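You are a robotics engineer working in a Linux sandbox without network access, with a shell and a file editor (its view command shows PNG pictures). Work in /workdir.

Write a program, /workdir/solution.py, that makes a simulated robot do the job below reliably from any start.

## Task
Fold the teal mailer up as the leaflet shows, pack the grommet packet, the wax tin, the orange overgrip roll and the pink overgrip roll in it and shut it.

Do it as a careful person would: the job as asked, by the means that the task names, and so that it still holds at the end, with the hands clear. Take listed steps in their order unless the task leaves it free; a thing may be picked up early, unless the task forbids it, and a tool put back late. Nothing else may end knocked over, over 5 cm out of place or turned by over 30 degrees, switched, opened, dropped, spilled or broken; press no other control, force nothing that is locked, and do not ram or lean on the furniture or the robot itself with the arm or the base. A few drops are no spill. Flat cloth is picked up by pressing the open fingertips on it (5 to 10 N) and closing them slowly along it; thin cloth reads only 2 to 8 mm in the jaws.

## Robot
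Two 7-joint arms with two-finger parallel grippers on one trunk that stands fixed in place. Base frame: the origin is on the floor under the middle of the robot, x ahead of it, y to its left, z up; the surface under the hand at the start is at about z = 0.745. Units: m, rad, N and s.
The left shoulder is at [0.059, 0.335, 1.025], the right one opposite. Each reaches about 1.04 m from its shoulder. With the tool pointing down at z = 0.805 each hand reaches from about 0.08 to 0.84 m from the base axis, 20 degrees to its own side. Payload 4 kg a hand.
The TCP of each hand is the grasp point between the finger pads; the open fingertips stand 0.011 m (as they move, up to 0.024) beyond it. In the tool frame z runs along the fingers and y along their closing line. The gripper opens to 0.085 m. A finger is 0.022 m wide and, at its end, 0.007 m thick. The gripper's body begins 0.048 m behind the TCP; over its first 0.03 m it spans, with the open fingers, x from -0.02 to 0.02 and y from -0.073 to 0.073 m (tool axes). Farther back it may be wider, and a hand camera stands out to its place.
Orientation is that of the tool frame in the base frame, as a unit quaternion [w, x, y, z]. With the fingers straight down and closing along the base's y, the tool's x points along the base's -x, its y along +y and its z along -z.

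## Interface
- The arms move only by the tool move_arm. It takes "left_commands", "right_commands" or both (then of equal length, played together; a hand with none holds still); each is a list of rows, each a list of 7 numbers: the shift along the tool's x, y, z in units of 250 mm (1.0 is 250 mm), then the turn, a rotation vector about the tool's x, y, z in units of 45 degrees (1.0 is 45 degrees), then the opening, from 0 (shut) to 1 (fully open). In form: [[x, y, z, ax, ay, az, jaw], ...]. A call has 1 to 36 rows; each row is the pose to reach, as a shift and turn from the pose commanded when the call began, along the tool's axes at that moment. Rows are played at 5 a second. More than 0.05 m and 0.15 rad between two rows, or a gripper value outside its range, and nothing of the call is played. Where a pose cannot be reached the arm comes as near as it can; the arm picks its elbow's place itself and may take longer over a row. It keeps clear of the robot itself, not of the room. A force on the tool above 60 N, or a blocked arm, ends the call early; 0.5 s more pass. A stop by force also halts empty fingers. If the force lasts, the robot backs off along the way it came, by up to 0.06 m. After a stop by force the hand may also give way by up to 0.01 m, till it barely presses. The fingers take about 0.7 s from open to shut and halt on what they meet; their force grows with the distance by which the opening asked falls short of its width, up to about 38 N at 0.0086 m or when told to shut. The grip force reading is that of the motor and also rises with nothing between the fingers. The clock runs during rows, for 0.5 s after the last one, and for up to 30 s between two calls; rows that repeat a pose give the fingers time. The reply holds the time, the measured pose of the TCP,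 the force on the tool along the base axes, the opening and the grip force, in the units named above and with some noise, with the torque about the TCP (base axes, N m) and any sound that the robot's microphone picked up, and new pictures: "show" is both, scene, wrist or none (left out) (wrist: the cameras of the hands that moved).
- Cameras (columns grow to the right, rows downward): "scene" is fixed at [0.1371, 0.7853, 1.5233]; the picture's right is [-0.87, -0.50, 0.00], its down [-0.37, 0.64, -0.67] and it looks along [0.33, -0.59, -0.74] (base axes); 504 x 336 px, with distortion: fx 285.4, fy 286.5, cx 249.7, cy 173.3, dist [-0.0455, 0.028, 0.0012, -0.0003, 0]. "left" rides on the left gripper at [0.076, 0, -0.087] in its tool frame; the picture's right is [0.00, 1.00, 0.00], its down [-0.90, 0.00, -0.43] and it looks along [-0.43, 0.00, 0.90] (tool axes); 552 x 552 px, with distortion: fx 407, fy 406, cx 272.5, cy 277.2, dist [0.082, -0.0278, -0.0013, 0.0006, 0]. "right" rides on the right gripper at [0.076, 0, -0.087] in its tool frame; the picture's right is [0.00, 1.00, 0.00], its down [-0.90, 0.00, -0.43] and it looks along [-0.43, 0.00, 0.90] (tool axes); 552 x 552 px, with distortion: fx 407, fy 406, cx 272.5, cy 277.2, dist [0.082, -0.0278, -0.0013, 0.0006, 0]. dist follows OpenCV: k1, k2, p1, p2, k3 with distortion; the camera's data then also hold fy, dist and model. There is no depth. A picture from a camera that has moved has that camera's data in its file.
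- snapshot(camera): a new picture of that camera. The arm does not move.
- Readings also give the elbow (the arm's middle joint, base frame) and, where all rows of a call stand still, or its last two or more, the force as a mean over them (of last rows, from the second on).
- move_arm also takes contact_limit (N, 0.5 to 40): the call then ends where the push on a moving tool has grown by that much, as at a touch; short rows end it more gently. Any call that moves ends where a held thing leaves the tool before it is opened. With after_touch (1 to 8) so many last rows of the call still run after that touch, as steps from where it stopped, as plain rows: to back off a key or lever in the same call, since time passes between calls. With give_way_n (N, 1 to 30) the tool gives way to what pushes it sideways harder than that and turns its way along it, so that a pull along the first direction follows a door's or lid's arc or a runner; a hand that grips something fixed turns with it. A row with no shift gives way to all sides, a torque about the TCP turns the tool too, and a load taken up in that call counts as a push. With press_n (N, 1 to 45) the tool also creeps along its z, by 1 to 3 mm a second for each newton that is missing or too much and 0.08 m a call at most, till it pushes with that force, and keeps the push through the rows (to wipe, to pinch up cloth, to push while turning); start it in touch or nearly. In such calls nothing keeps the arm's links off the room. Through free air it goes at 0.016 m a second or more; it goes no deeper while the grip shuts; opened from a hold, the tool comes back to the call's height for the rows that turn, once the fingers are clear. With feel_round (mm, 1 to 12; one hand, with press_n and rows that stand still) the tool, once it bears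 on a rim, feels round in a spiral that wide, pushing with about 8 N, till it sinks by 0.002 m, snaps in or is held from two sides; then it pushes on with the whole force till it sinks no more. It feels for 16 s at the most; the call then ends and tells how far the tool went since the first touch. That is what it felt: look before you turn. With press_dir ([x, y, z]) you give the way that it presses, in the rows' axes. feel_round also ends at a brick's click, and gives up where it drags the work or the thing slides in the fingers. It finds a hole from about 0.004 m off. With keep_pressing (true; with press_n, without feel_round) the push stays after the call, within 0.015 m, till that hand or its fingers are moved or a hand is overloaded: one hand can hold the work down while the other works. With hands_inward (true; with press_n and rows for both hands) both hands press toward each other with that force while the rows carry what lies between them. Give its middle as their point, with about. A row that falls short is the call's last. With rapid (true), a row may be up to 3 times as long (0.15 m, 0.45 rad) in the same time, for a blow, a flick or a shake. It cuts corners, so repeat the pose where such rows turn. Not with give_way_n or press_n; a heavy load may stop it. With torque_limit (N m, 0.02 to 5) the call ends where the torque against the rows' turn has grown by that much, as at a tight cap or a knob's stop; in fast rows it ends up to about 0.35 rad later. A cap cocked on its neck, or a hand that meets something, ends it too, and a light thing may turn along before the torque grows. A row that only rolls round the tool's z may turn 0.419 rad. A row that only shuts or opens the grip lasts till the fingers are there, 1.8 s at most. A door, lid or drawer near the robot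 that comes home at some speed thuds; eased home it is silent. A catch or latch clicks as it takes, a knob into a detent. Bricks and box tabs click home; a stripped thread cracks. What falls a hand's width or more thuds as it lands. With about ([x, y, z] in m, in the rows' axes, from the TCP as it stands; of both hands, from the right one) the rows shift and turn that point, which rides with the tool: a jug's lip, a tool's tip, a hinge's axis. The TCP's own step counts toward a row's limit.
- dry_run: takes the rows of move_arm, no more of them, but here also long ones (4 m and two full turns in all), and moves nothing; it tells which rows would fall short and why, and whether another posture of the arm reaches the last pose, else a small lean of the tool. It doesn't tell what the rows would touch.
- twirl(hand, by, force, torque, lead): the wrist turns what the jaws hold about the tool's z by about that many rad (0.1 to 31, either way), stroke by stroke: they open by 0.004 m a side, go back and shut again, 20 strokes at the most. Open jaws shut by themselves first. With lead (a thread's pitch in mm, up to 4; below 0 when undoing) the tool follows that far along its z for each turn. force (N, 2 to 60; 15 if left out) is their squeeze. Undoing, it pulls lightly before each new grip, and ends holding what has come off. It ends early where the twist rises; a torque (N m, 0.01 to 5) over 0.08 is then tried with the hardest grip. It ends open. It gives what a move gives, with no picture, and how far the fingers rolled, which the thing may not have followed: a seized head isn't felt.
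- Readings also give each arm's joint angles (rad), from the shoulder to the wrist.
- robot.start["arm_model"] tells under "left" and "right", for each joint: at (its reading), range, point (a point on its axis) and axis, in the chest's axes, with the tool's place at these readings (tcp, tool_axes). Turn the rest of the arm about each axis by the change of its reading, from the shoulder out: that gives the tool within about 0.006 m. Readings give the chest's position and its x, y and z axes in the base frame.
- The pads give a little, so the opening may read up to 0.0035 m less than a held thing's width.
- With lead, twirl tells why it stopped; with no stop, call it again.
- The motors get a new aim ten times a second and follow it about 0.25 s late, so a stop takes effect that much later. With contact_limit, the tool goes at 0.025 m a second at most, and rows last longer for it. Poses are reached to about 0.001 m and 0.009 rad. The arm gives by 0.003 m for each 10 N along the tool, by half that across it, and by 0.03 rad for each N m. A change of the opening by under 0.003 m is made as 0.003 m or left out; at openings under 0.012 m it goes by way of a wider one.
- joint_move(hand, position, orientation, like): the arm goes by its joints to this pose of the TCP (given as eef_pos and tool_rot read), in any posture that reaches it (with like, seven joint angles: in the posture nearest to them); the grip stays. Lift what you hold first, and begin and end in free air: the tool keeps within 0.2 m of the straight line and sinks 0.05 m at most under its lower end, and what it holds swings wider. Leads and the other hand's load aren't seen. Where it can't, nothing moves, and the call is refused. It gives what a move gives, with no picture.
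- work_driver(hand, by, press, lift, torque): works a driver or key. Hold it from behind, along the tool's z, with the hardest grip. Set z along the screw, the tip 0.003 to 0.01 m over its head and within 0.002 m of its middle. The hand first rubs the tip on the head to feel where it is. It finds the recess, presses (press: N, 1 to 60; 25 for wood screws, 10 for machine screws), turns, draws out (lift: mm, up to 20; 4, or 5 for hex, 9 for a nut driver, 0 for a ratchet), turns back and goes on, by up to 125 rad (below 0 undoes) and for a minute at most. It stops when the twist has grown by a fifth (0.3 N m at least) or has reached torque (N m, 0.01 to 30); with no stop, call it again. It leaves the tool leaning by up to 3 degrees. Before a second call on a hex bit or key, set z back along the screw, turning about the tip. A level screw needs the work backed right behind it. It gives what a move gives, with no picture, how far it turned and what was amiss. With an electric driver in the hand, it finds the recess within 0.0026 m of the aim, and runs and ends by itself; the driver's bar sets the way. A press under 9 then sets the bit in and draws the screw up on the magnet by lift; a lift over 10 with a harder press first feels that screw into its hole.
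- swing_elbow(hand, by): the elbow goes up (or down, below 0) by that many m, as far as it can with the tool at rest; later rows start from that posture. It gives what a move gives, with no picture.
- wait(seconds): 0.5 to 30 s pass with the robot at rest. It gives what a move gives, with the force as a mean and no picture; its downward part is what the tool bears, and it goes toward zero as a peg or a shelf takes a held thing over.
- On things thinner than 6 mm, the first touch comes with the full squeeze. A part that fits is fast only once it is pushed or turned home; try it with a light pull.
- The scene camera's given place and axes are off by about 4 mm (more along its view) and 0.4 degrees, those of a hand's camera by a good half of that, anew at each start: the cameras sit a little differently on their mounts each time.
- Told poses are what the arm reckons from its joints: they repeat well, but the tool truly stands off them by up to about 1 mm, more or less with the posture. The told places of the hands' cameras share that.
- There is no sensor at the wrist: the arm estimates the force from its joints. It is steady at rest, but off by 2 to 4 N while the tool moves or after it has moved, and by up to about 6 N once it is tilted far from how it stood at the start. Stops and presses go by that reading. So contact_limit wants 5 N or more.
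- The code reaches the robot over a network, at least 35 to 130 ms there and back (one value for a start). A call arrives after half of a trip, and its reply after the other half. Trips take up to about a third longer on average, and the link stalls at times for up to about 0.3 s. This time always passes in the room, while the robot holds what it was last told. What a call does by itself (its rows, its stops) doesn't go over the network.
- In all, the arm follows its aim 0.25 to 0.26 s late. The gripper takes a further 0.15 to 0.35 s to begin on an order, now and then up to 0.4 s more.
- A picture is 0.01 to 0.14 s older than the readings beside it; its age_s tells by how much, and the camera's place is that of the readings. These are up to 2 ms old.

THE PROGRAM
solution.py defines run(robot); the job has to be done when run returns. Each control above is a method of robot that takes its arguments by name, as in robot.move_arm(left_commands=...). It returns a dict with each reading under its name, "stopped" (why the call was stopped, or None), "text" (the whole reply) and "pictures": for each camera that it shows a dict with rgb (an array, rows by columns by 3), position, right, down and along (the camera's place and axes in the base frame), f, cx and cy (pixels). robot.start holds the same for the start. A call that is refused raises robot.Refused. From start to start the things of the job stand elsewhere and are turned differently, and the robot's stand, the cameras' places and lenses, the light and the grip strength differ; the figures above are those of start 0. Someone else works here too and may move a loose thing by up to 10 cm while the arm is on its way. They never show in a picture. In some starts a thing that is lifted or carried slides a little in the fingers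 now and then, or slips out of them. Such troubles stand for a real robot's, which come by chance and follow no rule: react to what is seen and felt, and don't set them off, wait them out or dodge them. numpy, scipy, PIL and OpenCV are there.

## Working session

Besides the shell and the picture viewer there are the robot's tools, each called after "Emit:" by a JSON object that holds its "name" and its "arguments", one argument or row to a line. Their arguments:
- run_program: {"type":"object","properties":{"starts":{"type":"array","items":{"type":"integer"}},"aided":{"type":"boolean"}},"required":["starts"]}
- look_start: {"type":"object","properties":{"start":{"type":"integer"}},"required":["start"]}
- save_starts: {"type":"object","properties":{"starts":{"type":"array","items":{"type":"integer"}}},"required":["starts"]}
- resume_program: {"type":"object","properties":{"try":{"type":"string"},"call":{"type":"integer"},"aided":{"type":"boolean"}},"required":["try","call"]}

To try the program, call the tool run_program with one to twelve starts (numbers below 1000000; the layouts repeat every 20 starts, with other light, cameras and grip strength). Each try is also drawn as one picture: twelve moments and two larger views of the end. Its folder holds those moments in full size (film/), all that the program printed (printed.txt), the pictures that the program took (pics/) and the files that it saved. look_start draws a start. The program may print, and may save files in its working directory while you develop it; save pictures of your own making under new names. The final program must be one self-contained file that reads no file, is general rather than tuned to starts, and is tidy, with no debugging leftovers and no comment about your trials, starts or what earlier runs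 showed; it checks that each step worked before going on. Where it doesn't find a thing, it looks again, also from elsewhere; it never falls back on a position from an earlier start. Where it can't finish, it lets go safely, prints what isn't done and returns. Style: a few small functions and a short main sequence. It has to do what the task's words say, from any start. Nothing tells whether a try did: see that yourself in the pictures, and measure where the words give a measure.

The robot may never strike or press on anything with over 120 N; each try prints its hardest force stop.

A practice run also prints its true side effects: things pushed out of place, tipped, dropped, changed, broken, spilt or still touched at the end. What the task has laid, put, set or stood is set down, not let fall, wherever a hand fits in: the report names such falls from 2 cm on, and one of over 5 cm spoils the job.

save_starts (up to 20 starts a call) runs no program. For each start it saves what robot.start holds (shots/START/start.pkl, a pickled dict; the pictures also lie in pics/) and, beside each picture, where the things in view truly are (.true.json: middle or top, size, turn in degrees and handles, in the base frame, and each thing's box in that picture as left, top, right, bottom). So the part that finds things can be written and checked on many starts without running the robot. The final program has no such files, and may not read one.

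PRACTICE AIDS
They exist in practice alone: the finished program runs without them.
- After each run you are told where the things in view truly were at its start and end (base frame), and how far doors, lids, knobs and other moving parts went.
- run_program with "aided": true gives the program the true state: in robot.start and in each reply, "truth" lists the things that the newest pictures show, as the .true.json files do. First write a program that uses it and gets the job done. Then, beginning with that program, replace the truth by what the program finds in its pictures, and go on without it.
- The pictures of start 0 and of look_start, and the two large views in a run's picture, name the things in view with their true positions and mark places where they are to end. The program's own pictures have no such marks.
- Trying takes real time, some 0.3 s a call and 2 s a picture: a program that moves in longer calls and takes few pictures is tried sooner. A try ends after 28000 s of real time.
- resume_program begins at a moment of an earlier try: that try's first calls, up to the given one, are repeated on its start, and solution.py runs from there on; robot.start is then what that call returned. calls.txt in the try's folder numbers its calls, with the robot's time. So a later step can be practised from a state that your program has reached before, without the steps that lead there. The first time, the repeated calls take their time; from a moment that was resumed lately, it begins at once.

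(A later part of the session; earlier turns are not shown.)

```bash
cd /workdir && cat lib.py
```

```text
import numpy as np, pickle, time
from scipy.spatial.transform import Rotation as Rot
from PIL import Image
TABLE=0.745
np.set_printoptions(suppress=True)
def quat(q): return Rot.from_quat([q[1],q[2],q[3],q[0]])
def unit(v): v=np.array(v,float); return v/np.linalg.norm(v)
def aim(z,x):
    z=unit(z); x=np.array(x,float); x=unit(x-z*(x@z)); return Rot.from_matrix(np.c_[x,np.cross(z,x),z])
def ext(jaw): return 0.011+np.sqrt(0.05715**2-(jaw*0.0425-0.0049)**2)-0.0439+0.0009*jaw
def sd(a): return np.sin(np.radians(a))
def cd(a): return np.cos(np.radians(a))
SH={'outer wall':'O','wall top':'T','inner wall':'I','back ear':'be','front ear':'fe','lid wing':'W','back wall':'B','front wall':'F','tuck flap':'K','lid':'L'}
class Stop(Exception): pass
def run(robot):
    try: main(robot)
    except Stop: print('STOP')
class Rig:
    def __init__(s,robot):
        s.robot=robot; s.last=robot.start; s.cmd={}; s.n=0; s.log=open('log.txt','w'); s.T={}; s.known={'left':3,'right':3}; s.pd={}
        for h in('left','right'):
            s.sync(h); 
        s.jaw={h:min(1,s.last[h+'_grip_width']/0.085) for h in('left','right')}
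        s.o=np.array([0,0,TABLE]); s.R=Rot.identity(); s.truth()
    def say(s,*a): print(*a,file=s.log,flush=True)
    def sync(s,h): s.cmd[h]=(np.array(s.last[h+'_eef_pos']),quat(s.last[h+'_tool_rot']))
    def truth(s):
        t=s.last.get('truth')
        if not t: return
        if isinstance(t,dict): t=t['things']
        out=[]
        for x in t:
            s.T[x['name']]=x
            if 'now' in x:
                n=x['name'].replace('teal mailer ','')
                side=n[0] if n.startswith(('left','right')) else ''
                if abs(x['now'])>0.5: out.append(side+SH[n.replace('left ','').replace('right ','')]+'=%.1f'%x['now'])
        m=s.T.get('teal mailer')
        s.say('   TRUE',m and (m['centre'],m['yaw'],m['tilt']),' '.join(sorted(set(out))))
    def frame_truth(s):
        m=s.T['teal mailer']; s.o=np.array([*m['centre'][:2],TABLE]); s.R=Rot.from_euler('z',m['yaw'],degrees=True)
    def world(s,tip,R,jaw):
        Rw=s.R*R; return (s.o+s.R.apply(np.array(tip)/1000)-Rw.apply([0,0,ext(jaw)]),Rw,jaw)
    def tip(s,h,cmd=False):
        p,R=s.cmd[h] if cmd else (np.array(s.last[h+'_eef_pos']),quat(s.last[h+'_tool_rot']))
        return s.R.inv().apply(p+R.apply([0,0,ext(s.jaw[h])])-s.o)*1000
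    def rot(s,h): return s.R.inv()*s.cmd[h][1]
    def force(s,h): return s.R.inv().apply(s.last[h+'_ft_force'])
    def move(s,left=None,right=None,step=30,turn=7,show='none',tag='',free=False,**kw):
        """waypoints (tip mm, R, jaw) in box frame; equal counts for both hands"""
        W={h:w for h,w in(('left',left),('right',right)) if w}
        cur={h:(s.tip(h,True),s.rot(h),s.jaw[h]) for h in W}; rows={h:[] for h in W}
        for i in range(len(next(iter(W.values())))):
            n=1
            for h in W:
                a,b=cur[h],W[h][i]
                n=max(n,int(np.ceil(np.linalg.norm(np.array(b[0])-a[0])/step-1e-6)),int(np.ceil(np.degrees((a[1].inv()*b[1]).magnitude())/turn-1e-6)))
            for h in W:
                a,b=cur[h],W[h][i]; r=(a[1].inv()*b[1]).as_rotvec()
                for k in range(1,n+1):
                    t=k/n; rows[h].append(s.world(a[0]+(np.array(b[0])-a[0])*t,a[1]*Rot.from_rotvec(r*t),a[2]+(b[2]-a[2])*t))
                cur[h]=(np.array(b[0],float),b[1],b[2])
        N=len(next(iter(rows.values())))
        for i in range(0,N,36):
            args={}; start={h:(*s.cmd[h],0) for h in W}
            for h in W:
                p0,R0=s.cmd[h]
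                args[h+'_commands']=[[*map(float,R0.inv().apply(p-p0)/0.25),*map(float,(R0.inv()*R).as_rotvec()/(np.pi/4)),float(j)] for p,R,j in rows[h][i:i+36]]
            s.last=s.robot.move_arm(**args,show=show if i+36>=N else 'none',**kw); s.n+=1
            for h in W:
                p,R,j=rows[h][i:i+36][-1]; s.cmd[h]=(p,R); s.jaw[h]=j
            want={h:s.tip(h,True) for h in W}; err={h:np.degrees((s.cmd[h][1].inv()*quat(s.last[h+'_tool_rot'])).magnitude()) for h in W}
            for h in W:
                if s.last['stopped'] and 'row\'s line' in s.last['text']: s.on_line(h,[start[h]]+rows[h][i:i+36])
                elif s.last['stopped'] or 'press_n' in kw: s.sync(h); s.known[h]=0
                elif free:
                    s.known[h]+=1; g=1/s.known[h]; p,R=s.cmd[h]
                    s.cmd[h]=(p+g*(np.array(s.last[h+'_eef_pos'])-p),R*Rot.from_rotvec(g*(R.inv()*quat(s.last[h+'_tool_rot'])).as_rotvec()))
            extra=[l for l in s.last['text'].split('\n') if not l.startswith(('left_','right_','chest','time','left joints','right joints','truth','stops so far'))]
            s.say('#%d'%s.n,tag,*['%s%s d%s a%.1f F%s'%(h[0].upper(),s.tip(h).round(1),(s.tip(h)-want[h]).round(1),err[h],s.force(h).round(0)) for h in W],*['hold%s'%s.force(h).round(0) for h in s.pd if h not in W],*[e.replace('the force on the tool changed by as much as was asked; the commanded pose now lies on the row\'s line, as far along as the tool got','touch')[:200] for e in extra if 'row\'s line' not in e],'T' if 'row\'s line' in s.last['text'] else '')
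            if 'out of reach' in s.last['text']: raise Stop()
            if s.last['stopped'] and 'row\'s line' not in s.last['text'] and 'held thing' not in s.last['text']: raise Stop()
            if s.last['stopped']: break
        if show!='none': s.truth()
        return s.last
    def on_line(s,h,rows):
        m=np.array(s.last[h+'_eef_pos']); best=None
        for a,b in zip(rows,rows[1:]):
            e=b[0]-a[0]; t=np.clip((m-a[0])@e/max(e@e,1e-12),0,1); p=a[0]+t*e
            if best is None or np.linalg.norm(m-p)<best[0]: best=(np.linalg.norm(m-p),p,a[1]*Rot.from_rotvec(t*(a[1].inv()*b[1]).as_rotvec()))
        s.cmd[h]=best[1:]
    def look(s,cam='scene'):
        o=s.robot.snapshot(camera=cam); s.n+=1; k=s.last; s.last=o; s.say('#%d snap'%s.n,cam); s.truth(); s.last=k; return o
    def down(s,h): return [float(v) for v in s.cmd[h][1].inv().apply([0,0,-1])]
    def touch(s,h,x,y,R,z0=0,jaw=0):
        s.move(**{h:[([x,y,z0+5+low(R,jaw),],R,jaw)]},free=True)
        s.move(**{h:[([x,y,z0-3+low(R,jaw)],R,jaw)]},step=2,tag='table')
        return s.tip(h)[2]
    def hold(s,h,x,y,R,n=42,jaw=0,slant=0.25,z0=3):
        z=z0+low(R,jaw); p=np.array([x,y,z]); s.move(**{h:[([x,y,z+12],R,jaw),([x,y,z+7],R,jaw),([x,y,z+2],R,jaw)]},free=True,tag='near')
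        f0=s.force(h)[2]; a=R.apply([0,0,1]); d=unit([-slant*a[0],-slant*a[1],-1]); s.pd[h]=p; go=9
        for k in range(3):
            s.move(**{h:[(p+d*go,R,jaw)]*2},step=3,tag='hold %.0f'%go); f=s.force(h)[2]-f0
            if f>0.88*n or go>=34: break
            go=min(34,go*min(2.5,n/max(f,1)))
    def release(s,h,up=20):
        p=s.pd.pop(h); s.move(**{h:[(p,s.rot(h),s.jaw[h]),(p+[0,0,up],s.rot(h),s.jaw[h])]},step=8,tag='release')
    def reset(s,h,tip=None):
        t=s.last['time']; p,R,_=s.world(s.tip(h) if tip is None else tip,s.rot(h),s.jaw[h]); q=R.as_quat()
        s.last=s.robot.joint_move(hand=h,position=[float(v) for v in p],orientation=[float(v) for v in q[[3,0,1,2]]],like=s.last[h+'_joint angles']); s.n+=1
        s.cmd[h]=(np.array(p),R); s.known[h]=99; s.say('#%d reset'%s.n,h,(s.tip(h)-s.tip(h,True)).round(1),'dt %.1f'%(s.last['time']-t))
    def preload(s,h,d,first,want):
        """push along d till the arm is deflected by want mm"""
        d=unit(d); go=first
        for k in range(4):
            s.move(**{h:[(s.tip(h,True)+d*go,s.rot(h),s.jaw[h])]},step=3,tag='preload')
            go=want-(s.tip(h,True)-s.tip(h))@d
            if go<0.8: break
        return s.tip(h,True)
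    def ang(s,n): return s.T['teal mailer '+n]['now']
def lean(az,el,roll=0):
    d=np.array([cd(el)*cd(az),cd(el)*sd(az),sd(el)]); up=np.array([-sd(el)*cd(az),-sd(el)*sd(az),cd(el)])
    return aim(-d,up)*Rot.from_euler('z',roll,degrees=True)
def tilt(ax,ay,cam):
    return aim([-np.tan(np.radians(ax)),-np.tan(np.radians(ay)),-1],[cd(cam),sd(cam),0])
def low(R,jaw=0):
    "height of tip centre when lowest pad corner touches"
    m=R.as_matrix(); return 11*abs(m[2,0])+(6.5+42.5*jaw)*abs(m[2,1])
def wing_pose(B,L,W,v,u,side=-1,cam=1):
    "fingertip on the wing's plane, v along the lid, u out from the hinge"
    e=np.array([side,0,0.]); d=lambda t:np.array([0,cd(t),sd(t)]); n=np.array([0,-sd(B+L),cd(B+L)]); w=e*cd(W)+n*sd(W)
    return np.array([0,66.5,1.5])+63*d(B)+v*d(B+L)+92.4*e+u*w, aim(-w,cam*d(B+L))
CORN=np.array([[a*x,b*y,-h] for a in(-1,1) for b in(-1,1) for x,y,h in((11,6.5,0),(10,12.5,6))])
def on_face(P,n,R):
    "closed fingertip touching the face with normal n at P"
    return (P-n*(R.apply(CORN)@n).min(),R,0)
def slean(s,az,el,roll=0):
    "lean for the right side (s=1), mirrored for the left"
    return lean(az,el,roll) if s>0 else lean(180-az,el,-roll)
def ear_pose(s,e,wall,a,gap=0):
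    u=np.interp(a,[0,90],[44,48]); v=np.interp(a,[0,45,100],[33,30,20])
    "s side, e +1 back/-1 front"
    up=np.array([0,e*cd(wall),sd(wall)]); inn=np.array([0,-e*sd(wall),cd(wall)]); out=np.array([s,0,0.])
    w=out*cd(a)+inn*sd(a); n=out*sd(a)-inn*cd(a)
    P=np.array([100*s,66.5*e,1.5])+u*w+v*up+(1.5+gap)*n
    return on_face(P,n,slean(s,e*np.interp(a,[0,40,150],[10,5,-30]),np.interp(a,[0,150],[40,52]),e*np.interp(a,[0,60],[-20,0])))
def side_pt(O,TI,d):
    "(x,z) on the inner wall's outer face, and its normal"
    v=lambda a:np.array([cd(a),sd(a)]); n=v(O+TI-90)
    return np.array([103.2,1.5])+63.1*v(O)+6.7*v(O+np.interp(TI,[0,30,140,165,180],[0,12,15,40,80]))+d*v(O+TI)+1.5*n,n
def roll_pose(s,O,TI,el=None,w=None,d=33,gap=0,a=30,squeeze=0):
    P,n=side_pt(O,TI,d); Q=np.array([103.2,1.5])+a*np.array([cd(O),sd(O)])+1.5*np.array([sd(O),-cd(O)])
    if el is None: el=np.degrees(np.arctan2(Q[0]-P[0],P[1]-Q[1])); w=np.linalg.norm(P-Q)
    b=np.array([cd(el),sd(el)]); y=np.array([-sd(el),cd(el)])
    P=P+n*(gap-min(0,6.5*y@n,(12.5*y+6*b)@n)); c=P-y*w/2
    return ([s*c[0],0,c[1]],aim([-s*b[0],0,-b[1]],[0,-1,0]),max(0,w-squeeze)/85)

HAND={-1:'left',1:'right'}
def park(r,s):
    h=HAND[s]; r.move(**{h:[(r.tip(h,True)*[1,1,0]+[0,0,max(130,r.tip(h)[2])],r.rot(h),0),([s*230,-60,190],tilt(s*15,0,-90),0)]},free=True,step=45,turn=8)
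def hold_base(r,s,x=35,y=-5):
    h=HAND[s]; R=slean(s,0,62)
    r.move(**{h:[([s*(x+40),y,130],R,0),([s*x,y,45],R,0)]},free=True,step=45,turn=8); r.hold(h,s*x,y,R,42)
def front(r):
    V=tilt(0,0,-90); X=30
    R=slean(-1,0,55); r.move(left=[([-120,15,130],R,0),([15,20,45],R,0)],right=[([X+60,-145,120],V,0),([X,-144,30],V,0)],free=True,step=45,turn=8)
    z=r.touch('right',X,-144,V)-0.3
    r.move(right=[([X,-143,z],V,0)]); r.hold('left',15,20,R,45); y=r.preload('right',[0,1,0],14,9)[1]
    arc=lambda a,rad,dz=0,R=V:([X,y+61.5-rad*cd(a),rad*sd(a)-dz],R,0)
    r.move(right=[arc(a,61.5) for a in range(2,45,2)],show='scene')
    r.move(right=[arc(44,72),arc(25,80,8),arc(15,80,9)],step=8,show='scene')
    if r.ang('front wall')<12: raise Stop()
    r.move(right=[arc(a,67,10) for a in range(18,79,5)],show='scene')
    face=lambda a,gap=0:on_face(np.array([X,-66.5-50*cd(a)-(1.5+gap)*sd(a),1.5+50*sd(a)-(1.5+gap)*cd(a)]),np.array([0,-sd(a),-cd(a)]),tilt(min(20,(a-80)/1.5),0,-90))
    r.move(right=[face(a) for a in range(85,151,5)],show='scene')
    r.move(right=[face(a) for a in range(140,79,-10)]+[face(70,5),face(65,20)],show='scene')
    r.release('left')
def ear(r,s,e):
    h=HAND[s]; wall=r.ang('back wall' if e>0 else 'front wall'); p=ear_pose(s,e,wall,0,12)
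    W=[([s*195,p[0][1]*.8,100],p[1],0),(p[0]+[s*40,8*e,15],p[1],0),p]
    r.move(**{h:W},free=True,step=40,turn=8)
    r.move(**{h:[ear_pose(s,e,wall,a) for a in range(0,139,6)]},show='scene')
    p=ear_pose(s,e,wall,55,10)
    r.move(**{h:[ear_pose(s,e,wall,a) for a in range(125,64,-10)]+[p,(p[0]+[s*20,0,60],p[1],0)]},show='scene')


def crease(r,s):
    h=HAND[s]; V=tilt(0,0,-90-90*s)
    r.move(**{h:[([s*252,0,120],V,0),([s*251,0,30],V,0)]},free=True,step=40,turn=8)
    z=r.touch(h,s*251,0,V)-0.3
    r.move(**{h:[([s*250,0,z],V,0)]}); x=abs(r.preload(h,[-s,0,0],10,6.5)[0])
    arc=lambda a,rad,dz=0:([s*(x-65+rad*cd(a)),0,rad*sd(a)-dz],V,0)
    r.move(**{h:[arc(a,65) for a in range(2,47,2)]},show='scene')
    r.move(**{h:[arc(46,76),arc(25,84,8),arc(12,84,9)]},step=8)
    def at(O,TI,gap=0):
        P,n=side_pt(O,TI,61.5 if O+TI<90 else 49.5); return ([s*(P[0]+11-1+gap),0,P[1]-(12 if O+TI<90 else 0)],V,0)
    def path(*P,**k): r.move(**{h:[at(*t) for a,b in zip(P,P[1:]) for t in np.linspace(a,b,int(np.abs(np.subtract(a,b)).max()/5)+2)[1:]]},step=8,**k)
    path((0,12),(0,82),show='scene')
    path((0,82),(45,78),show='scene')
    path((45,78),(86,72),show='scene')
    path((86,72),(55,85),show='scene')
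    path((55,85),(52,112),show='scene')
    path((52,112),(45,60))
    r.move(**{h:[at(40,45,20)]},show='scene')
def roll(r,s,show='scene'):
    h=HAND[s]; d=38; p=roll_pose(s,40,50,38,30,gap=15,d=d)
    r.move(**{h:[(p[0]+np.array([s*35,0,25]),p[1],p[2]),p]},free=True,step=30,turn=8)
    r.move(**{h:[roll_pose(s,*a,d=d) for a in((42,52,38,30),(54,68,36,45),(64,84,34,56))]},step=6,turn=3,show=show)
    P=[(72,98),(78,110),(84,128),(89,150),(90,170),(90,180)]
    r.move(**{h:[roll_pose(s,*P[0],d=d)]},step=5,turn=3,show=show)
    for a,b in zip(P,P[1:]):
        r.move(**{h:[roll_pose(s,*t,squeeze=1,d=d) for t in np.linspace(a,b,5)[1:]]},step=6,turn=3,show=show); r.say('   w %.1f'%(r.last[h+'_grip_width']*1000),r.last[h+'_grip_force'])
        if r.force(h)[2]>30: raise Stop()
    p=(np.array([s*100,0,29.]),tilt(0,0,-90))
    r.move(**{h:[(p[0],p[1],0)]*3},show=show); r.say('   w %.1f'%(r.last[h+'_grip_width']*1000),r.last[h+'_grip_force'])
    r.move(**{h:[(p[0]-[0,0,10],p[1],0)]},step=2,show='both'); r.say('   w %.1f'%(r.last[h+'_grip_width']*1000),r.last[h+'_grip_force'])
    r.move(**{h:[(p[0],p[1],.25)]*3},show=show)
    r.move(**{h:[(p[0]+np.array([0,0,70]),p[1],.25)]},show='both')
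def ear_press(r,s,B,F,be=70):
    h=HAND[s]; R=tilt(s*5,0,-90-90*s+180*0); u=53*sd(be); X=s*(100+53*cd(be))
    def at(t,dz=0,lead=0):
        b,f=B+(91-B)*t,F+(91-F)*t; Y=lambda a:66.5+49.5*cd(a)-u*sd(a); Z=lambda a:1.5+49.5*sd(a)+u*cd(a)
        return ([X,(Y(b)-Y(f))/2,(Z(b)+Z(f))/2+dz],R,(Y(b)+Y(f)-13)/85)
    r.move(**{h:[([X,0,125],R,at(0)[2]),at(0,10)]},free=True,step=30,turn=8)
    r.move(**{h:[at(0,-1)]},step=4,show='both')
    T=np.linspace(0,1,17); r.move(**{h:[(*at(t,-1.5)[:2],at(min(1,t+.06))[2]) for t in T[1:]]},show='both')
    r.pd[h]=np.array(at(1)[0])
    r.move(**{h:[at(1,-12)]},step=3,show='scene')
def press_pose(s,t,B,F,dz=0,lead=0,be=70):
    R=tilt(s*5,0,-90-90*s); u=53*sd(be); X=s*(100+53*cd(be))
    Y=lambda a:66.5+49.5*cd(a)-u*sd(a); Z=lambda a:1.5+49.5*sd(a)+u*cd(a)
    b,f=B+(91-B)*t,F+(91-F)*t; t2=min(1,t+lead); b2,f2=B+(91-B)*t2,F+(91-F)*t2
    return (np.array([X,(Y(b)-Y(f))/2,(Z(b)+Z(f))/2+dz]),R,(Y(b2)+Y(f2)-13)/85)
def wall_pt(O,T,I,d):
    v=lambda a:np.array([cd(a),sd(a)]); n=v(O+T+I-90)
    return np.array([103.2,1.5])+63.1*v(O)+6.7*v(O+T)+d*v(O+T+I)+1.5*n,n
def rp(s,O,T,I,d,el=None,w=None,gap=0,down=0,a=30,squeeze=0):
    P,n=wall_pt(O,T,I,d); Q=np.array([103.2,1.5])+a*np.array([cd(O),sd(O)])+1.5*np.array([sd(O),-cd(O)])
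    if el is None: el=np.degrees(np.arctan2(Q[0]-P[0],P[1]-Q[1])); w=np.linalg.norm(P-Q)
    b=np.array([cd(el),sd(el)]); y=np.array([-sd(el),cd(el)])
    P=P+n*(gap-min(0,6.5*y@n,(12.5*y+6*b)@n)); c=P-y*w/2
    return (np.array([s*c[0],0,c[1]-down]),aim([-s*b[0],0,-b[1]],[0,-1,0]),max(0,w-squeeze)/85)
def stand_side(r,s):
    h=HAND[s]; V=tilt(0,0,-90-90*s)
    r.move(**{h:[([s*252,0,120],V,0),([s*251,0,30],V,0)]},free=True,step=40,turn=8)
    z=r.touch(h,s*251,0,V)-0.3
    r.move(**{h:[([s*250,0,z],V,0)]}); x=abs(r.preload(h,[-s,0,0],11,6.5)[0])
    arc=lambda a,rad,dz=0:([s*(x-65+rad*cd(a)),0,rad*sd(a)-dz],V,0)
    r.move(**{h:[arc(a,65) for a in range(2,47,2)]},show='scene')
    r.move(**{h:[arc(46,76),arc(25,84,8),arc(12,84,9)]},step=8)
    def edge(O,TI):
        P,n=side_pt(O,TI,61.5); return ([s*(P[0]+11-3),0,P[1]-10],V,0)
    def face(O,TI):
        P,n=side_pt(O,TI,51.5); return ([s*(P[0]+11-3),0,P[1]],V,0)
    r.move(**{h:[edge(O,TI) for O,TI in((2,13),(10,22),(18,28),(34,36),(48,42))]+[face(O,TI) for O,TI in((60,48),(70,52),(80,56))]},step=6,show='scene')
    r.move(**{h:[face(O,TI) for O,TI in((70,50),(52,38))]+[edge(40,22),([s*240,0,90],V,0)]},step=12,show='scene')
def seq(K,n=4): return [t for a,b in zip(K,K[1:]) for t in np.linspace(a,b,n+1)[1:]]
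def raise_wall(r,s,B=None,F=None):
    h=HAND[s]; g=HAND[-s]; d=14; pp=lambda *a,**k:press_pose(-s,*a,B=B,F=F,**k)
    p=rp(s,43,3,16,d,28,20,gap=12); W={h:[(p[0]+np.array([s*65,0,35]),p[1],p[2]),p]}
    if B: q=pp(0,dz=10); W[g]=[(q[0]+[0,0,45],q[1],q[2]),q]
    r.move(**W,free=True,step=30,turn=8)
    K=np.array([(0,43,3,16,28,20,-1),(.25,62,4,19,29,28,-1.5),(.6,80,5,21,30,36,-2.5),(1,89,8,24,32,46,-4)])
    T=[K[0]]+seq(K,5); W={h:[rp(s,*t[1:4],d,*t[4:6]) for t in T]}
    if B: W[g]=[pp(t[0],dz=t[6],lead=.06) for t in T]
    r.move(**W,step=6,turn=3,show='scene')
    if B: r.pd[g]=pp(1)[0]; r.move(**{g:[pp(1,dz=-18)]},step=3,show='scene')
def roll_side(r,s):
    h=HAND[s]; d=14
    K=[(89,8,24,0),(91,20,35,1),(91,50,42,4),(91,80,42,8),(91,100,22,16)]
    r.move(**{h:[rp(s,*t[:3],d,32,46,down=t[3]) for t in seq(K)]},step=4,turn=3,show='scene')
    r.move(**{h:[rp(s,90,90,30,d,32,46),rp(s,88,60,22,d,32,46,gap=3),rp(s,87,60,20,38,gap=4)]},step=6,turn=3,show='scene')
    d=38; P=[(87,60,20),(89,70,35),(90,80,55),(90,78,78),(90,72,98),(90,76,104)]
    for a,b in zip(P,P[1:]):
        r.move(**{h:[rp(s,*t,d,squeeze=1) for t in seq([a,b])]},step=6,turn=3,show='scene'); r.say('   w %.1f'%(r.last[h+'_grip_width']*1000),r.last[h+'_grip_force'])
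    p=np.array([s*100,0,29.]); V=tilt(0,0,-90)
    r.move(**{h:[(p,V,0)]*3},show='scene'); r.say('   w %.1f'%(r.last[h+'_grip_width']*1000),r.last[h+'_grip_force'])
    r.move(**{h:[(p,V,.5)]*3+[([s*100,0,85],V,.5)]},show='scene')
    r.move(**{h:[([s*97,0,85],V,0)]*2+[([s*97,0,74],V,0)]})
    r.move(**{h:[([s*97,0,52],V,0)]},step=3,show='scene'); r.pd[h]=np.array([s*97,0,66.])
def ears_again(r,s):
    h=HAND[s]; R=tilt(s*18,-4,-90-90*s)
    def at(a,gap=0):
        X=100+50*cd(a)+1.5*sd(a)+10+gap; Y=66.5-50*sd(a)+1.5*cd(a)
        return ([s*X,0,38],R,np.interp(a,[66,90,120,150],[16,11,11,28])/42.5)
    r.move(**{h:[([s*125,0,90],R,at(66)[2]),([s*150,0,70],R,at(66)[2]),at(60,10)]},free=True,step=20)
    r.move(**{h:[at(a) for a in range(66,151,6)]+[at(150)]},show='scene')
    r.move(**{h:[at(a) for a in range(138,77,-12)]+[at(70,8),([s*150,0,100],R,0)]},show='scene')

def lid_pt(X,L,v,u=0):
    return np.array([X,69-v*sd(L)-u*cd(L),64.5+v*cd(L)-u*sd(L)])
def wing_grip(s,L,W,v=87,u=35,out=0):
    d=np.array([0,-sd(L),cd(L)]); n=np.array([0,-cd(L),-sd(L)]); w=np.array([s,0,0])*cd(W)+n*sd(W)
    return lid_pt(s*(92.4+out),L,v)+u*w,aim(-d,-w)
def tuck_grip(L,K,X=62,u=38):
    t=np.array([0,-sd(L+K),cd(L+K)])
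    return lid_pt(X,L,129.5)+u*t,aim([-1,0,0],-t)
def tuck_push(L,K,u=30,gap=0,X=0):
    t=np.array([0,-sd(L+K),cd(L+K)]); n=np.array([0,cd(L+K),sd(L+K)])
    return on_face(lid_pt(X,L,129.5)+u*t+(1.5+gap)*n,n,tilt(12,-np.interp(L+K,[90,180],[5,25]),-90))
def carry(r,x,y,yaw):
    V=tilt(0,0,-90); p=np.array([-100,0,35.])
    r.move(left=[(r.tip('left')*[1,1,0]+[0,0,max(110,r.tip('left')[2])],r.rot('left'),0),(p+[0,0,70],V,.4),(p,V,.4)],free=True); r.move(left=[(p,V,0)])
    r.o=np.array([x,y,TABLE]); r.R=Rot.from_euler('z',yaw,degrees=True)
    r.move(left=[(r.tip('left',True)+[0,0,3],r.rot('left'),0),(p+[0,0,3],V,0),(p,V,0)],step=20,turn=4,show='scene'); r.move(left=[(p,V,.4)]); r.move(left=[(p+[0,0,80],V,.4)])
def leave_wing(r,s,L):
    h=HAND[s]; r.move(**{h:[(*wing_grip(s,L,89),0),(*wing_grip(s,L,89),.17)]},show='scene')
    r.move(**{h:[(*wing_grip(s,L,89,v=120),.17),(wing_grip(s,L,89,v=120,out=80)[0]+[0,0,20],wing_grip(s,L-15,89)[1],.17)]},step=15,show='scene')
def wings(r,Lmax=42):
    both=lambda f:{HAND[s]:f(s) for s in(-1,1)}
    r.move(**both(lambda s:[(np.array([s*170,-20,215]),tilt(0,0,-90),.4),(np.array([s*150,20,215]),wing_grip(s,0,0)[1],.4),(*wing_grip(s,0,0,v=140),.4)]),free=True,step=40,turn=8)
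    r.move(**both(lambda s:[(*wing_grip(s,0,0),.4)]),step=20)
    r.move(**both(lambda s:[(*wing_grip(s,0,0),0)]))
    r.move(**both(lambda s:[(*wing_grip(s,0,W),0) for W in range(5,96,5)]),show='scene')
    r.move(**both(lambda s:[(*wing_grip(s,L,np.interp(L,[27,40],[95,91])),0) for L in range(3,Lmax+1,3)]),show='scene')
def tuck(r,L=42):
    leave_wing(r,1,L)
    r.move(right=[(np.array([200,-60,190]),slean(1,0,50),.5),(*tuck_grip(L,0,X=130),.5)],free=True,step=40,turn=8,show='scene')
    r.move(right=[(*tuck_grip(L,0),.5)],step=20); r.move(right=[(*tuck_grip(L,0),0)],show='scene')
    leave_wing(r,-1,L)
    r.move(right=[(*tuck_grip(L+K/9,K),0) for K in range(5,91,5)],show='scene')
    r.move(right=[(*tuck_grip(*t),0) for t in seq([(52,90),(55,45),(76,35)],8)],show='scene')
    r.move(right=[(*tuck_grip(*t),0) for t in seq([(76,35),(44,44)],8)]+[(*tuck_grip(44,44),.2)],show='scene')
    r.move(right=[(*tuck_grip(44,44,X=120),.2)],step=15,show='scene')
def shut(r,L=46,K=46):
    R=tilt(-15,12,90); p=tuck_push(L,K,gap=12)
    r.move(left=[(np.array([-120,110,200]),R,0),(np.array([-10,100,130]),R,0),(np.array([0,88,40]),R,0),(np.array([0,82,35]),R,0)],free=True)
    r.move(right=[(np.array([150,-60,240]),slean(1,0,50),0),(p[0]+[20,0,50],p[1],0),p],free=True,step=40,turn=8,show='scene')
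    P=[(L,K),(L+3,70),(L+6,92),(57,106),(68,106),(75,104)]
    for a,b in zip(P,P[1:]): r.move(right=[tuck_push(*t) for t in seq([a,b])],step=6,show='scene')
    p=tuck_push(75,95,gap=15); V=tilt(12,-8,-90)
    r.move(right=[p,(p[0]+[0,0,55],V,0),(lid_pt(0,70,108)+[0,0,12],V,0)],step=15,show='scene')
    r.move(right=[(lid_pt(0,L,108)+[0,0,3],V,0) for L in range(75,91,3)],show='scene')
    r.move(right=[(lid_pt(0,90,108)+[0,0,-6],V,0)],step=3,show='scene')
    r.move(right=[(lid_pt(30,90,108)+[0,0,80],V,0)],left=[(np.array([-20,110,140]),R,0)],show='both')

def pack(r,name,X,Y,w,az):
    t=r.T[name]; c=r.R.inv().apply(np.array(t['centre'])-r.o)*1000; c[2]=9+5
    V=tilt(0,-10,-90); R=Rot.from_euler('z',az+90,degrees=True)*V; jaw=(w+22)/85
    r.move(right=[(r.tip('right')*[1,1,0]+[0,0,130],r.rot('right'),jaw),(c+[0,0,110],R,jaw),(c,R,jaw)],free=True,step=40,turn=8)
    g=(w-5)/85; r.move(right=[(c,R,g)]); r.say('   w %.1f'%(r.last['right_grip_width']*1000),r.last['right_grip_force'])
    p=np.array([X,Y,8.5])
    r.move(right=[(c+[0,0,90],R,g),(p+[0,0,90],V,g),(p+[0,0,10],V,g),(p,V,g)],step=30,turn=8); r.say('   w %.1f'%(r.last['right_grip_width']*1000),r.force('right').round())
    r.move(right=[(p,V,(w+7)/85)]); r.move(right=[(p+[0,0,110],V,(w+7)/85)],show='scene')
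def hold_wall(r,n=30):
    R=tilt(-15,8,0); x,y=-108,40
    r.move(left=[(np.array([-185,10,160]),tilt(-15,-5,45),0),(np.array([x-15,y,120]),R,0),(np.array([x,y,85]),R,0)],free=True,step=30,turn=8)
    r.hold('left',x,y,R,n,z0=64.5,slant=0)
def tuck2(r,L=41):
    r.move(right=[(*tuck_grip(*t),0) for t in seq([(L,0),(72,4)],10)],show='scene')
    r.move(right=[(*tuck_grip(*t),0) for t in seq([(72,4),(42,8),(44,90)],12)],show='scene')
    r.move(right=[(*tuck_grip(*t),0) for t in seq([(44,90),(40,46)],8)]+[(*tuck_grip(40,46),.25)],show='scene')
    r.move(right=[(*tuck_grip(40,46,X=120),.25)],step=15,show='scene')
def shut2(r,L,K,X=-40):
    tp=lambda *a,**k:tuck_push(*a,X=X,**k)
    p=tp(L,K,gap=12)
    r.move(right=[(np.array([150,-70,230]),slean(1,0,50),0),(p[0]+[30,-10,35],p[1],0),p],free=True,step=40,turn=8,show='scene')
    P=[(L,K),(L+5,70),(L+12,92),(57,106),(68,106),(75,104)]
    for a,b in zip(P,P[1:]): r.move(right=[tp(*t) for t in seq([a,b])],step=6,show='scene')
    p=tp(75,95,gap=15); V=tilt(15,-12,-90)
    r.move(right=[p,(p[0]+[0,0,55],V,0),(lid_pt(0,70,108)+[0,0,12],V,0)],step=15,show='scene')
    r.move(right=[(lid_pt(0,L,108)+[0,0,3],V,0) for L in range(75,91,3)],show='scene')
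    r.move(right=[(lid_pt(0,90,108)+[0,0,-4],V,0)],step=3,show='scene')
    r.move(right=[(lid_pt(30,90,108)+[0,0,80],V,0)],show='scene')
    r.release('left',60)
def tuck_push(L,K,u=35,gap=0,X=0):
    t=np.array([0,-sd(L+K),cd(L+K)]); n=np.array([0,cd(L+K),sd(L+K)]); R=tilt(12,-np.interp(L+K,[90,180],[8,25]),-90)
    return (lid_pt(X,L,129.5)-[0,1.5,0]+u*t+(1.5+gap)*n-R.apply([-11,6.5,0])*[0,1,1],R,0)
def shut2(r,L,K,X=-30):
    tp=lambda *a,**k:tuck_push(*a,X=X,**k)
    p=tp(L,K,gap=16)
    r.move(right=[(np.array([150,-70,230]),slean(1,0,50),0),(p[0]+[30,-10,35],p[1],0),p],free=True,step=40,turn=8,show='scene')
    P=[(L,K),(L+5,72),(L+11,97),(56,113),(65,113),(71,111)]
    for a,b in zip(P,P[1:]): r.move(right=[tp(*t) for t in seq([a,b])],step=6,show='scene')
    p=tp(70,95,gap=8); V=tilt(15,-12,-90)
    r.move(right=[p,(p[0]+[0,0,70],V,0),(lid_pt(0,68,108)+[0,0,12],V,0)],step=15,show='scene')
    r.move(right=[(lid_pt(0,L,108)+[0,0,3],V,0) for L in range(72,91,3)],show='scene')
    r.move(right=[(lid_pt(0,90,108)+[0,0,-5],V,0)],step=3,show='scene')
    r.move(right=[(lid_pt(30,90,108)+[0,0,80],V,0)],show='scene')
    r.release('left',60)
def straddle(L,K,phi=None,w=None,gap=0,X=0):
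    t=np.array([-sd(L+K),cd(L+K)]); n=np.array([cd(L+K),sd(L+K)])
    A=lid_pt(X,L,129.5)[1:]-[1.5,0]+35*t+(1.5+gap)*n; B=lid_pt(X,L,80,-1.5)[1:]-[1.5,0]
    if phi is None: phi=np.degrees(np.arctan2(*(B-A)[::-1])); w=np.linalg.norm(B-A)
    c=A+w/2*np.array([cd(phi),sd(phi)]) if gap is not False else B-w/2*np.array([cd(phi),sd(phi)])
    return np.array([X,c[0]-3*sd(phi),c[1]+3*cd(phi)]),Rot.from_euler('x',phi,degrees=True)*tilt(17,0,180),w/85
def shut3(r,L,K):
    p=straddle(L,K,-3,75,gap=12)
    r.move(right=[(np.array([150,-70,230]),tilt(35,-5,150),.5),(p[0]+[30,-10,35],p[1],p[2]),p],free=True,step=40,turn=8,show='scene')
    P=[(L,K,-3,75),(L+5,72,0,70),(L+11,96,3,60)]
    for a,b in zip(P,P[1:]): r.move(right=[straddle(*t) for t in seq([a,b])],step=6,show='scene')
    P=[(L+11,96),(56,111),(65,111),(72,109)]
    for a,b in zip(P,P[1:]): r.move(right=[straddle(*t) for t in seq([a,b])],step=6,show='scene')
    P=[(72,22,55),(74,18,66),(82,8,70),(90,0,70)]
    for a,b in zip(P,P[1:]): r.move(right=[straddle(t[0],100,t[1],t[2],gap=False) for t in seq([a,b])],step=6,show='scene')
    p=straddle(90,100,0,70,gap=False)
    r.move(right=[(p[0]-[0,0,10],p[1],p[2])],step=3,show='scene')
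    r.move(right=[(p[0]+[0,0,80],p[1],p[2])],show='scene')
    r.release('left',60)
```

```bash
cd /workdir; for r in 024_start11 026_start11 031_start11 034_start11 036_start11 037_start11; do echo "=== $r"; awk '/^def main/{f=1} f' runs/$r/solution.py; done; ls runs
```

```text
=== 024_start11
def main(robot):
    r=Rig(robot); r.frame_truth(); V=tilt(0,0,0); Rh=lean(-52,36,-50)
    r.move(left=[([-160,210,100],V,0),([-161,210,20],V,0)],right=[([150,-40,200],tilt(0,0,-90),0),([0,200,50],Rh,0)],free=True)
    r.hold('right',0,205,Rh,35)
    z=r.touch('left',-161,210,V)-0.3
    r.move(left=[([-160,210,z],V,0)]); x=r.preload('left',[1,0,0],9,5.5)[0]
    arc=lambda a,rad,dz=0:([x+48-rad*cd(a),210,rad*sd(a)-dz],V,0)
    r.move(left=[arc(a,48) for a in range(3,46,3)])
    r.move(left=[arc(45,54),arc(25,62,8),arc(15,62,10)],step=8)
    r.move(left=[arc(a,52,10) for a in range(18,79,5)],show='scene')
    if r.ang('left lid wing')<30: raise Stop()
    wp=lambda B,W,u=23,jaw=0:(*wing_pose(B,0,W,50,u),jaw)
    r.move(left=[([-150,210,52],V,0),wp(0,50,75,.45)],free=True)
    r.release('right'); Rh=lean(-55,36,-50)
    r.move(right=[([-45,-43,50],Rh,0)],free=True,show='scene')
    r.frame_truth()
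    r.hold('right',-45,-43,Rh,45)
    r.move(left=[wp(0,45,23,.45)],step=15,show='scene')
    r.move(left=[wp(0,45,23,0)],show='both')
    P=[(0,45),(20,45),(45,42),(70,32),(90,22),(115,0),(140,-22)]
    for (b0,w0),(b1,w1) in zip(P,P[1:]):
        r.move(left=[wp(b0+(b1-b0)*t,w0+(w1-w0)*t) for t in np.linspace(0,1,6)[1:]],show='scene')
    r.move(left=[wp(b,np.interp(b,*zip(*P))) for b in range(135,74,-5)],show='scene')
    r.move(left=[wp(75,30,23,.4)],show='scene')
    r.move(left=[wp(75,30,80,.4)],show='scene')
    r.release('right')
    r.look()
=== 026_start11
def main(robot):
    r=Rig(robot); r.frame_truth()
    r.move(left=[([-200,20,150],tilt(-30,0,-90),0)],right=[([20,-100,130],tilt(10,0,-90),0)],free=True,step=45,turn=8)
    front(r); r.look(); r.frame_truth()
    hold_base(r,-1); ear(r,1,-1); ear(r,1,1); park(r,1); r.release('left'); park(r,-1); r.look(); r.frame_truth()
    hold_base(r,1); ear(r,-1,-1); ear(r,-1,1)
    side(r,-1)
=== 031_start11
def main(robot):
    r=Rig(robot); r.frame_truth()
    park(r,1); hold_base(r,-1); ear(r,1,1); ear(r,1,-1); park(r,1); r.release('left'); park(r,-1); r.look(); r.frame_truth()
    hold_base(r,1); ear(r,-1,1); ear(r,-1,-1); r.release('right'); r.look(); r.frame_truth(); r.hold('right',35,-5,slean(1,0,62))
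    crease(r,-1); roll(r,-1); r.release('right'); r.look()
=== 034_start11
def main(robot):
    r=Rig(robot); r.frame_truth()
    r.reset('left'); r.reset('right'); r.hold('right',35,-5,slean(1,0,62))
    stand_side(r,-1); r.release('right',60)
    first_side(r,-1,58,65); r.look()
=== 036_start11
def main(robot):
    r=Rig(robot); r.frame_truth(); V=tilt(0,0,-90)
    r.reset('left'); r.reset('right')
    r.move(left=[([-97,0,74],V,0),([-97,0,52],V,0)],step=5); r.pd['left']=np.array([-97,0,66.])
    ears_again(r,1); r.release('left',60); park(r,1); r.look(); r.frame_truth()
    R=slean(-1,0,62); r.move(left=[([-70,-6,130],R,0),([-30,-6,45],R,0)],free=True,step=45,turn=8); r.hold('left',-30,-6,R,42)
    stand_side(r,1); raise_wall(r,1); roll_side(r,1); r.release('right',60); r.release('left',30); r.move(left=[([-70,-6,130],R,0)]); r.look()
=== 037_start11
def main(robot):
    r=Rig(robot); r.frame_truth(); V=tilt(0,0,-90); p=np.array([100,0,29.]); h='right'; s=1
    r.move(right=[(r.tip(h),V,.5)]*3+[([100,0,85],V,.5)],left=[(r.tip('left')+[-5*k,0,25*k],r.rot('left'),0) for k in(1,2,3,4)],show='scene'); r.reset('left'); r.reset('right')
    r.move(**{h:[([s*97,0,85],V,0)]*2+[([s*97,0,74],V,0)]})
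    r.move(**{h:[([s*97,0,52],V,0)]},step=3,show='scene'); r.move(right=[([97,0,110],V,0),([250,-50,150],V,0)],show='scene'); r.frame_truth()
    carry(r,.54,.165,-87); r.move(left=[([-200,-20,190],V,0)],show='both'); r.look('right'); r.frame_truth()
    r.T['wax tin']={'centre':[.529,-.139,.764]}; r.T['orange overgrip roll']={'centre':[.441,-.235,.767]}; r.T['pink overgrip roll']={'centre':[.525,-.239,.767]}; r.T['grommet packet']={'centre':[.446,-.135,.765]}
    pack(r,'grommet packet',-28,-24,40,178); pack(r,'wax tin',28,-28,49,-90); pack(r,'orange overgrip roll',-28,32,44,-90); pack(r,'pink overgrip roll',28,24,44,-90)
    r.look('right'); r.look()
002_start0
003_start10
004_start16
005_start16
006_start16
007_start16
008_start16
009_start16
010_start16
011_start16
012_start11
013_start11
014_start11
015_start11
016_start11
017_start11
018_start11
019_start11
020_start11
021_start11
022_start11
023_start11
024_start11
025_start11
026_start11
027_start11
028_start11
029_start11
030_start11
031_start11
032_start11
033_start11
034_start11
035_start11
036_start11
037_start11
038_start11
039_start11
040_start11
041_start11
042_start11
043_start0
043_start14
043_start17
043_start18
043_start2
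043_start5
043_start7
043_start8
```

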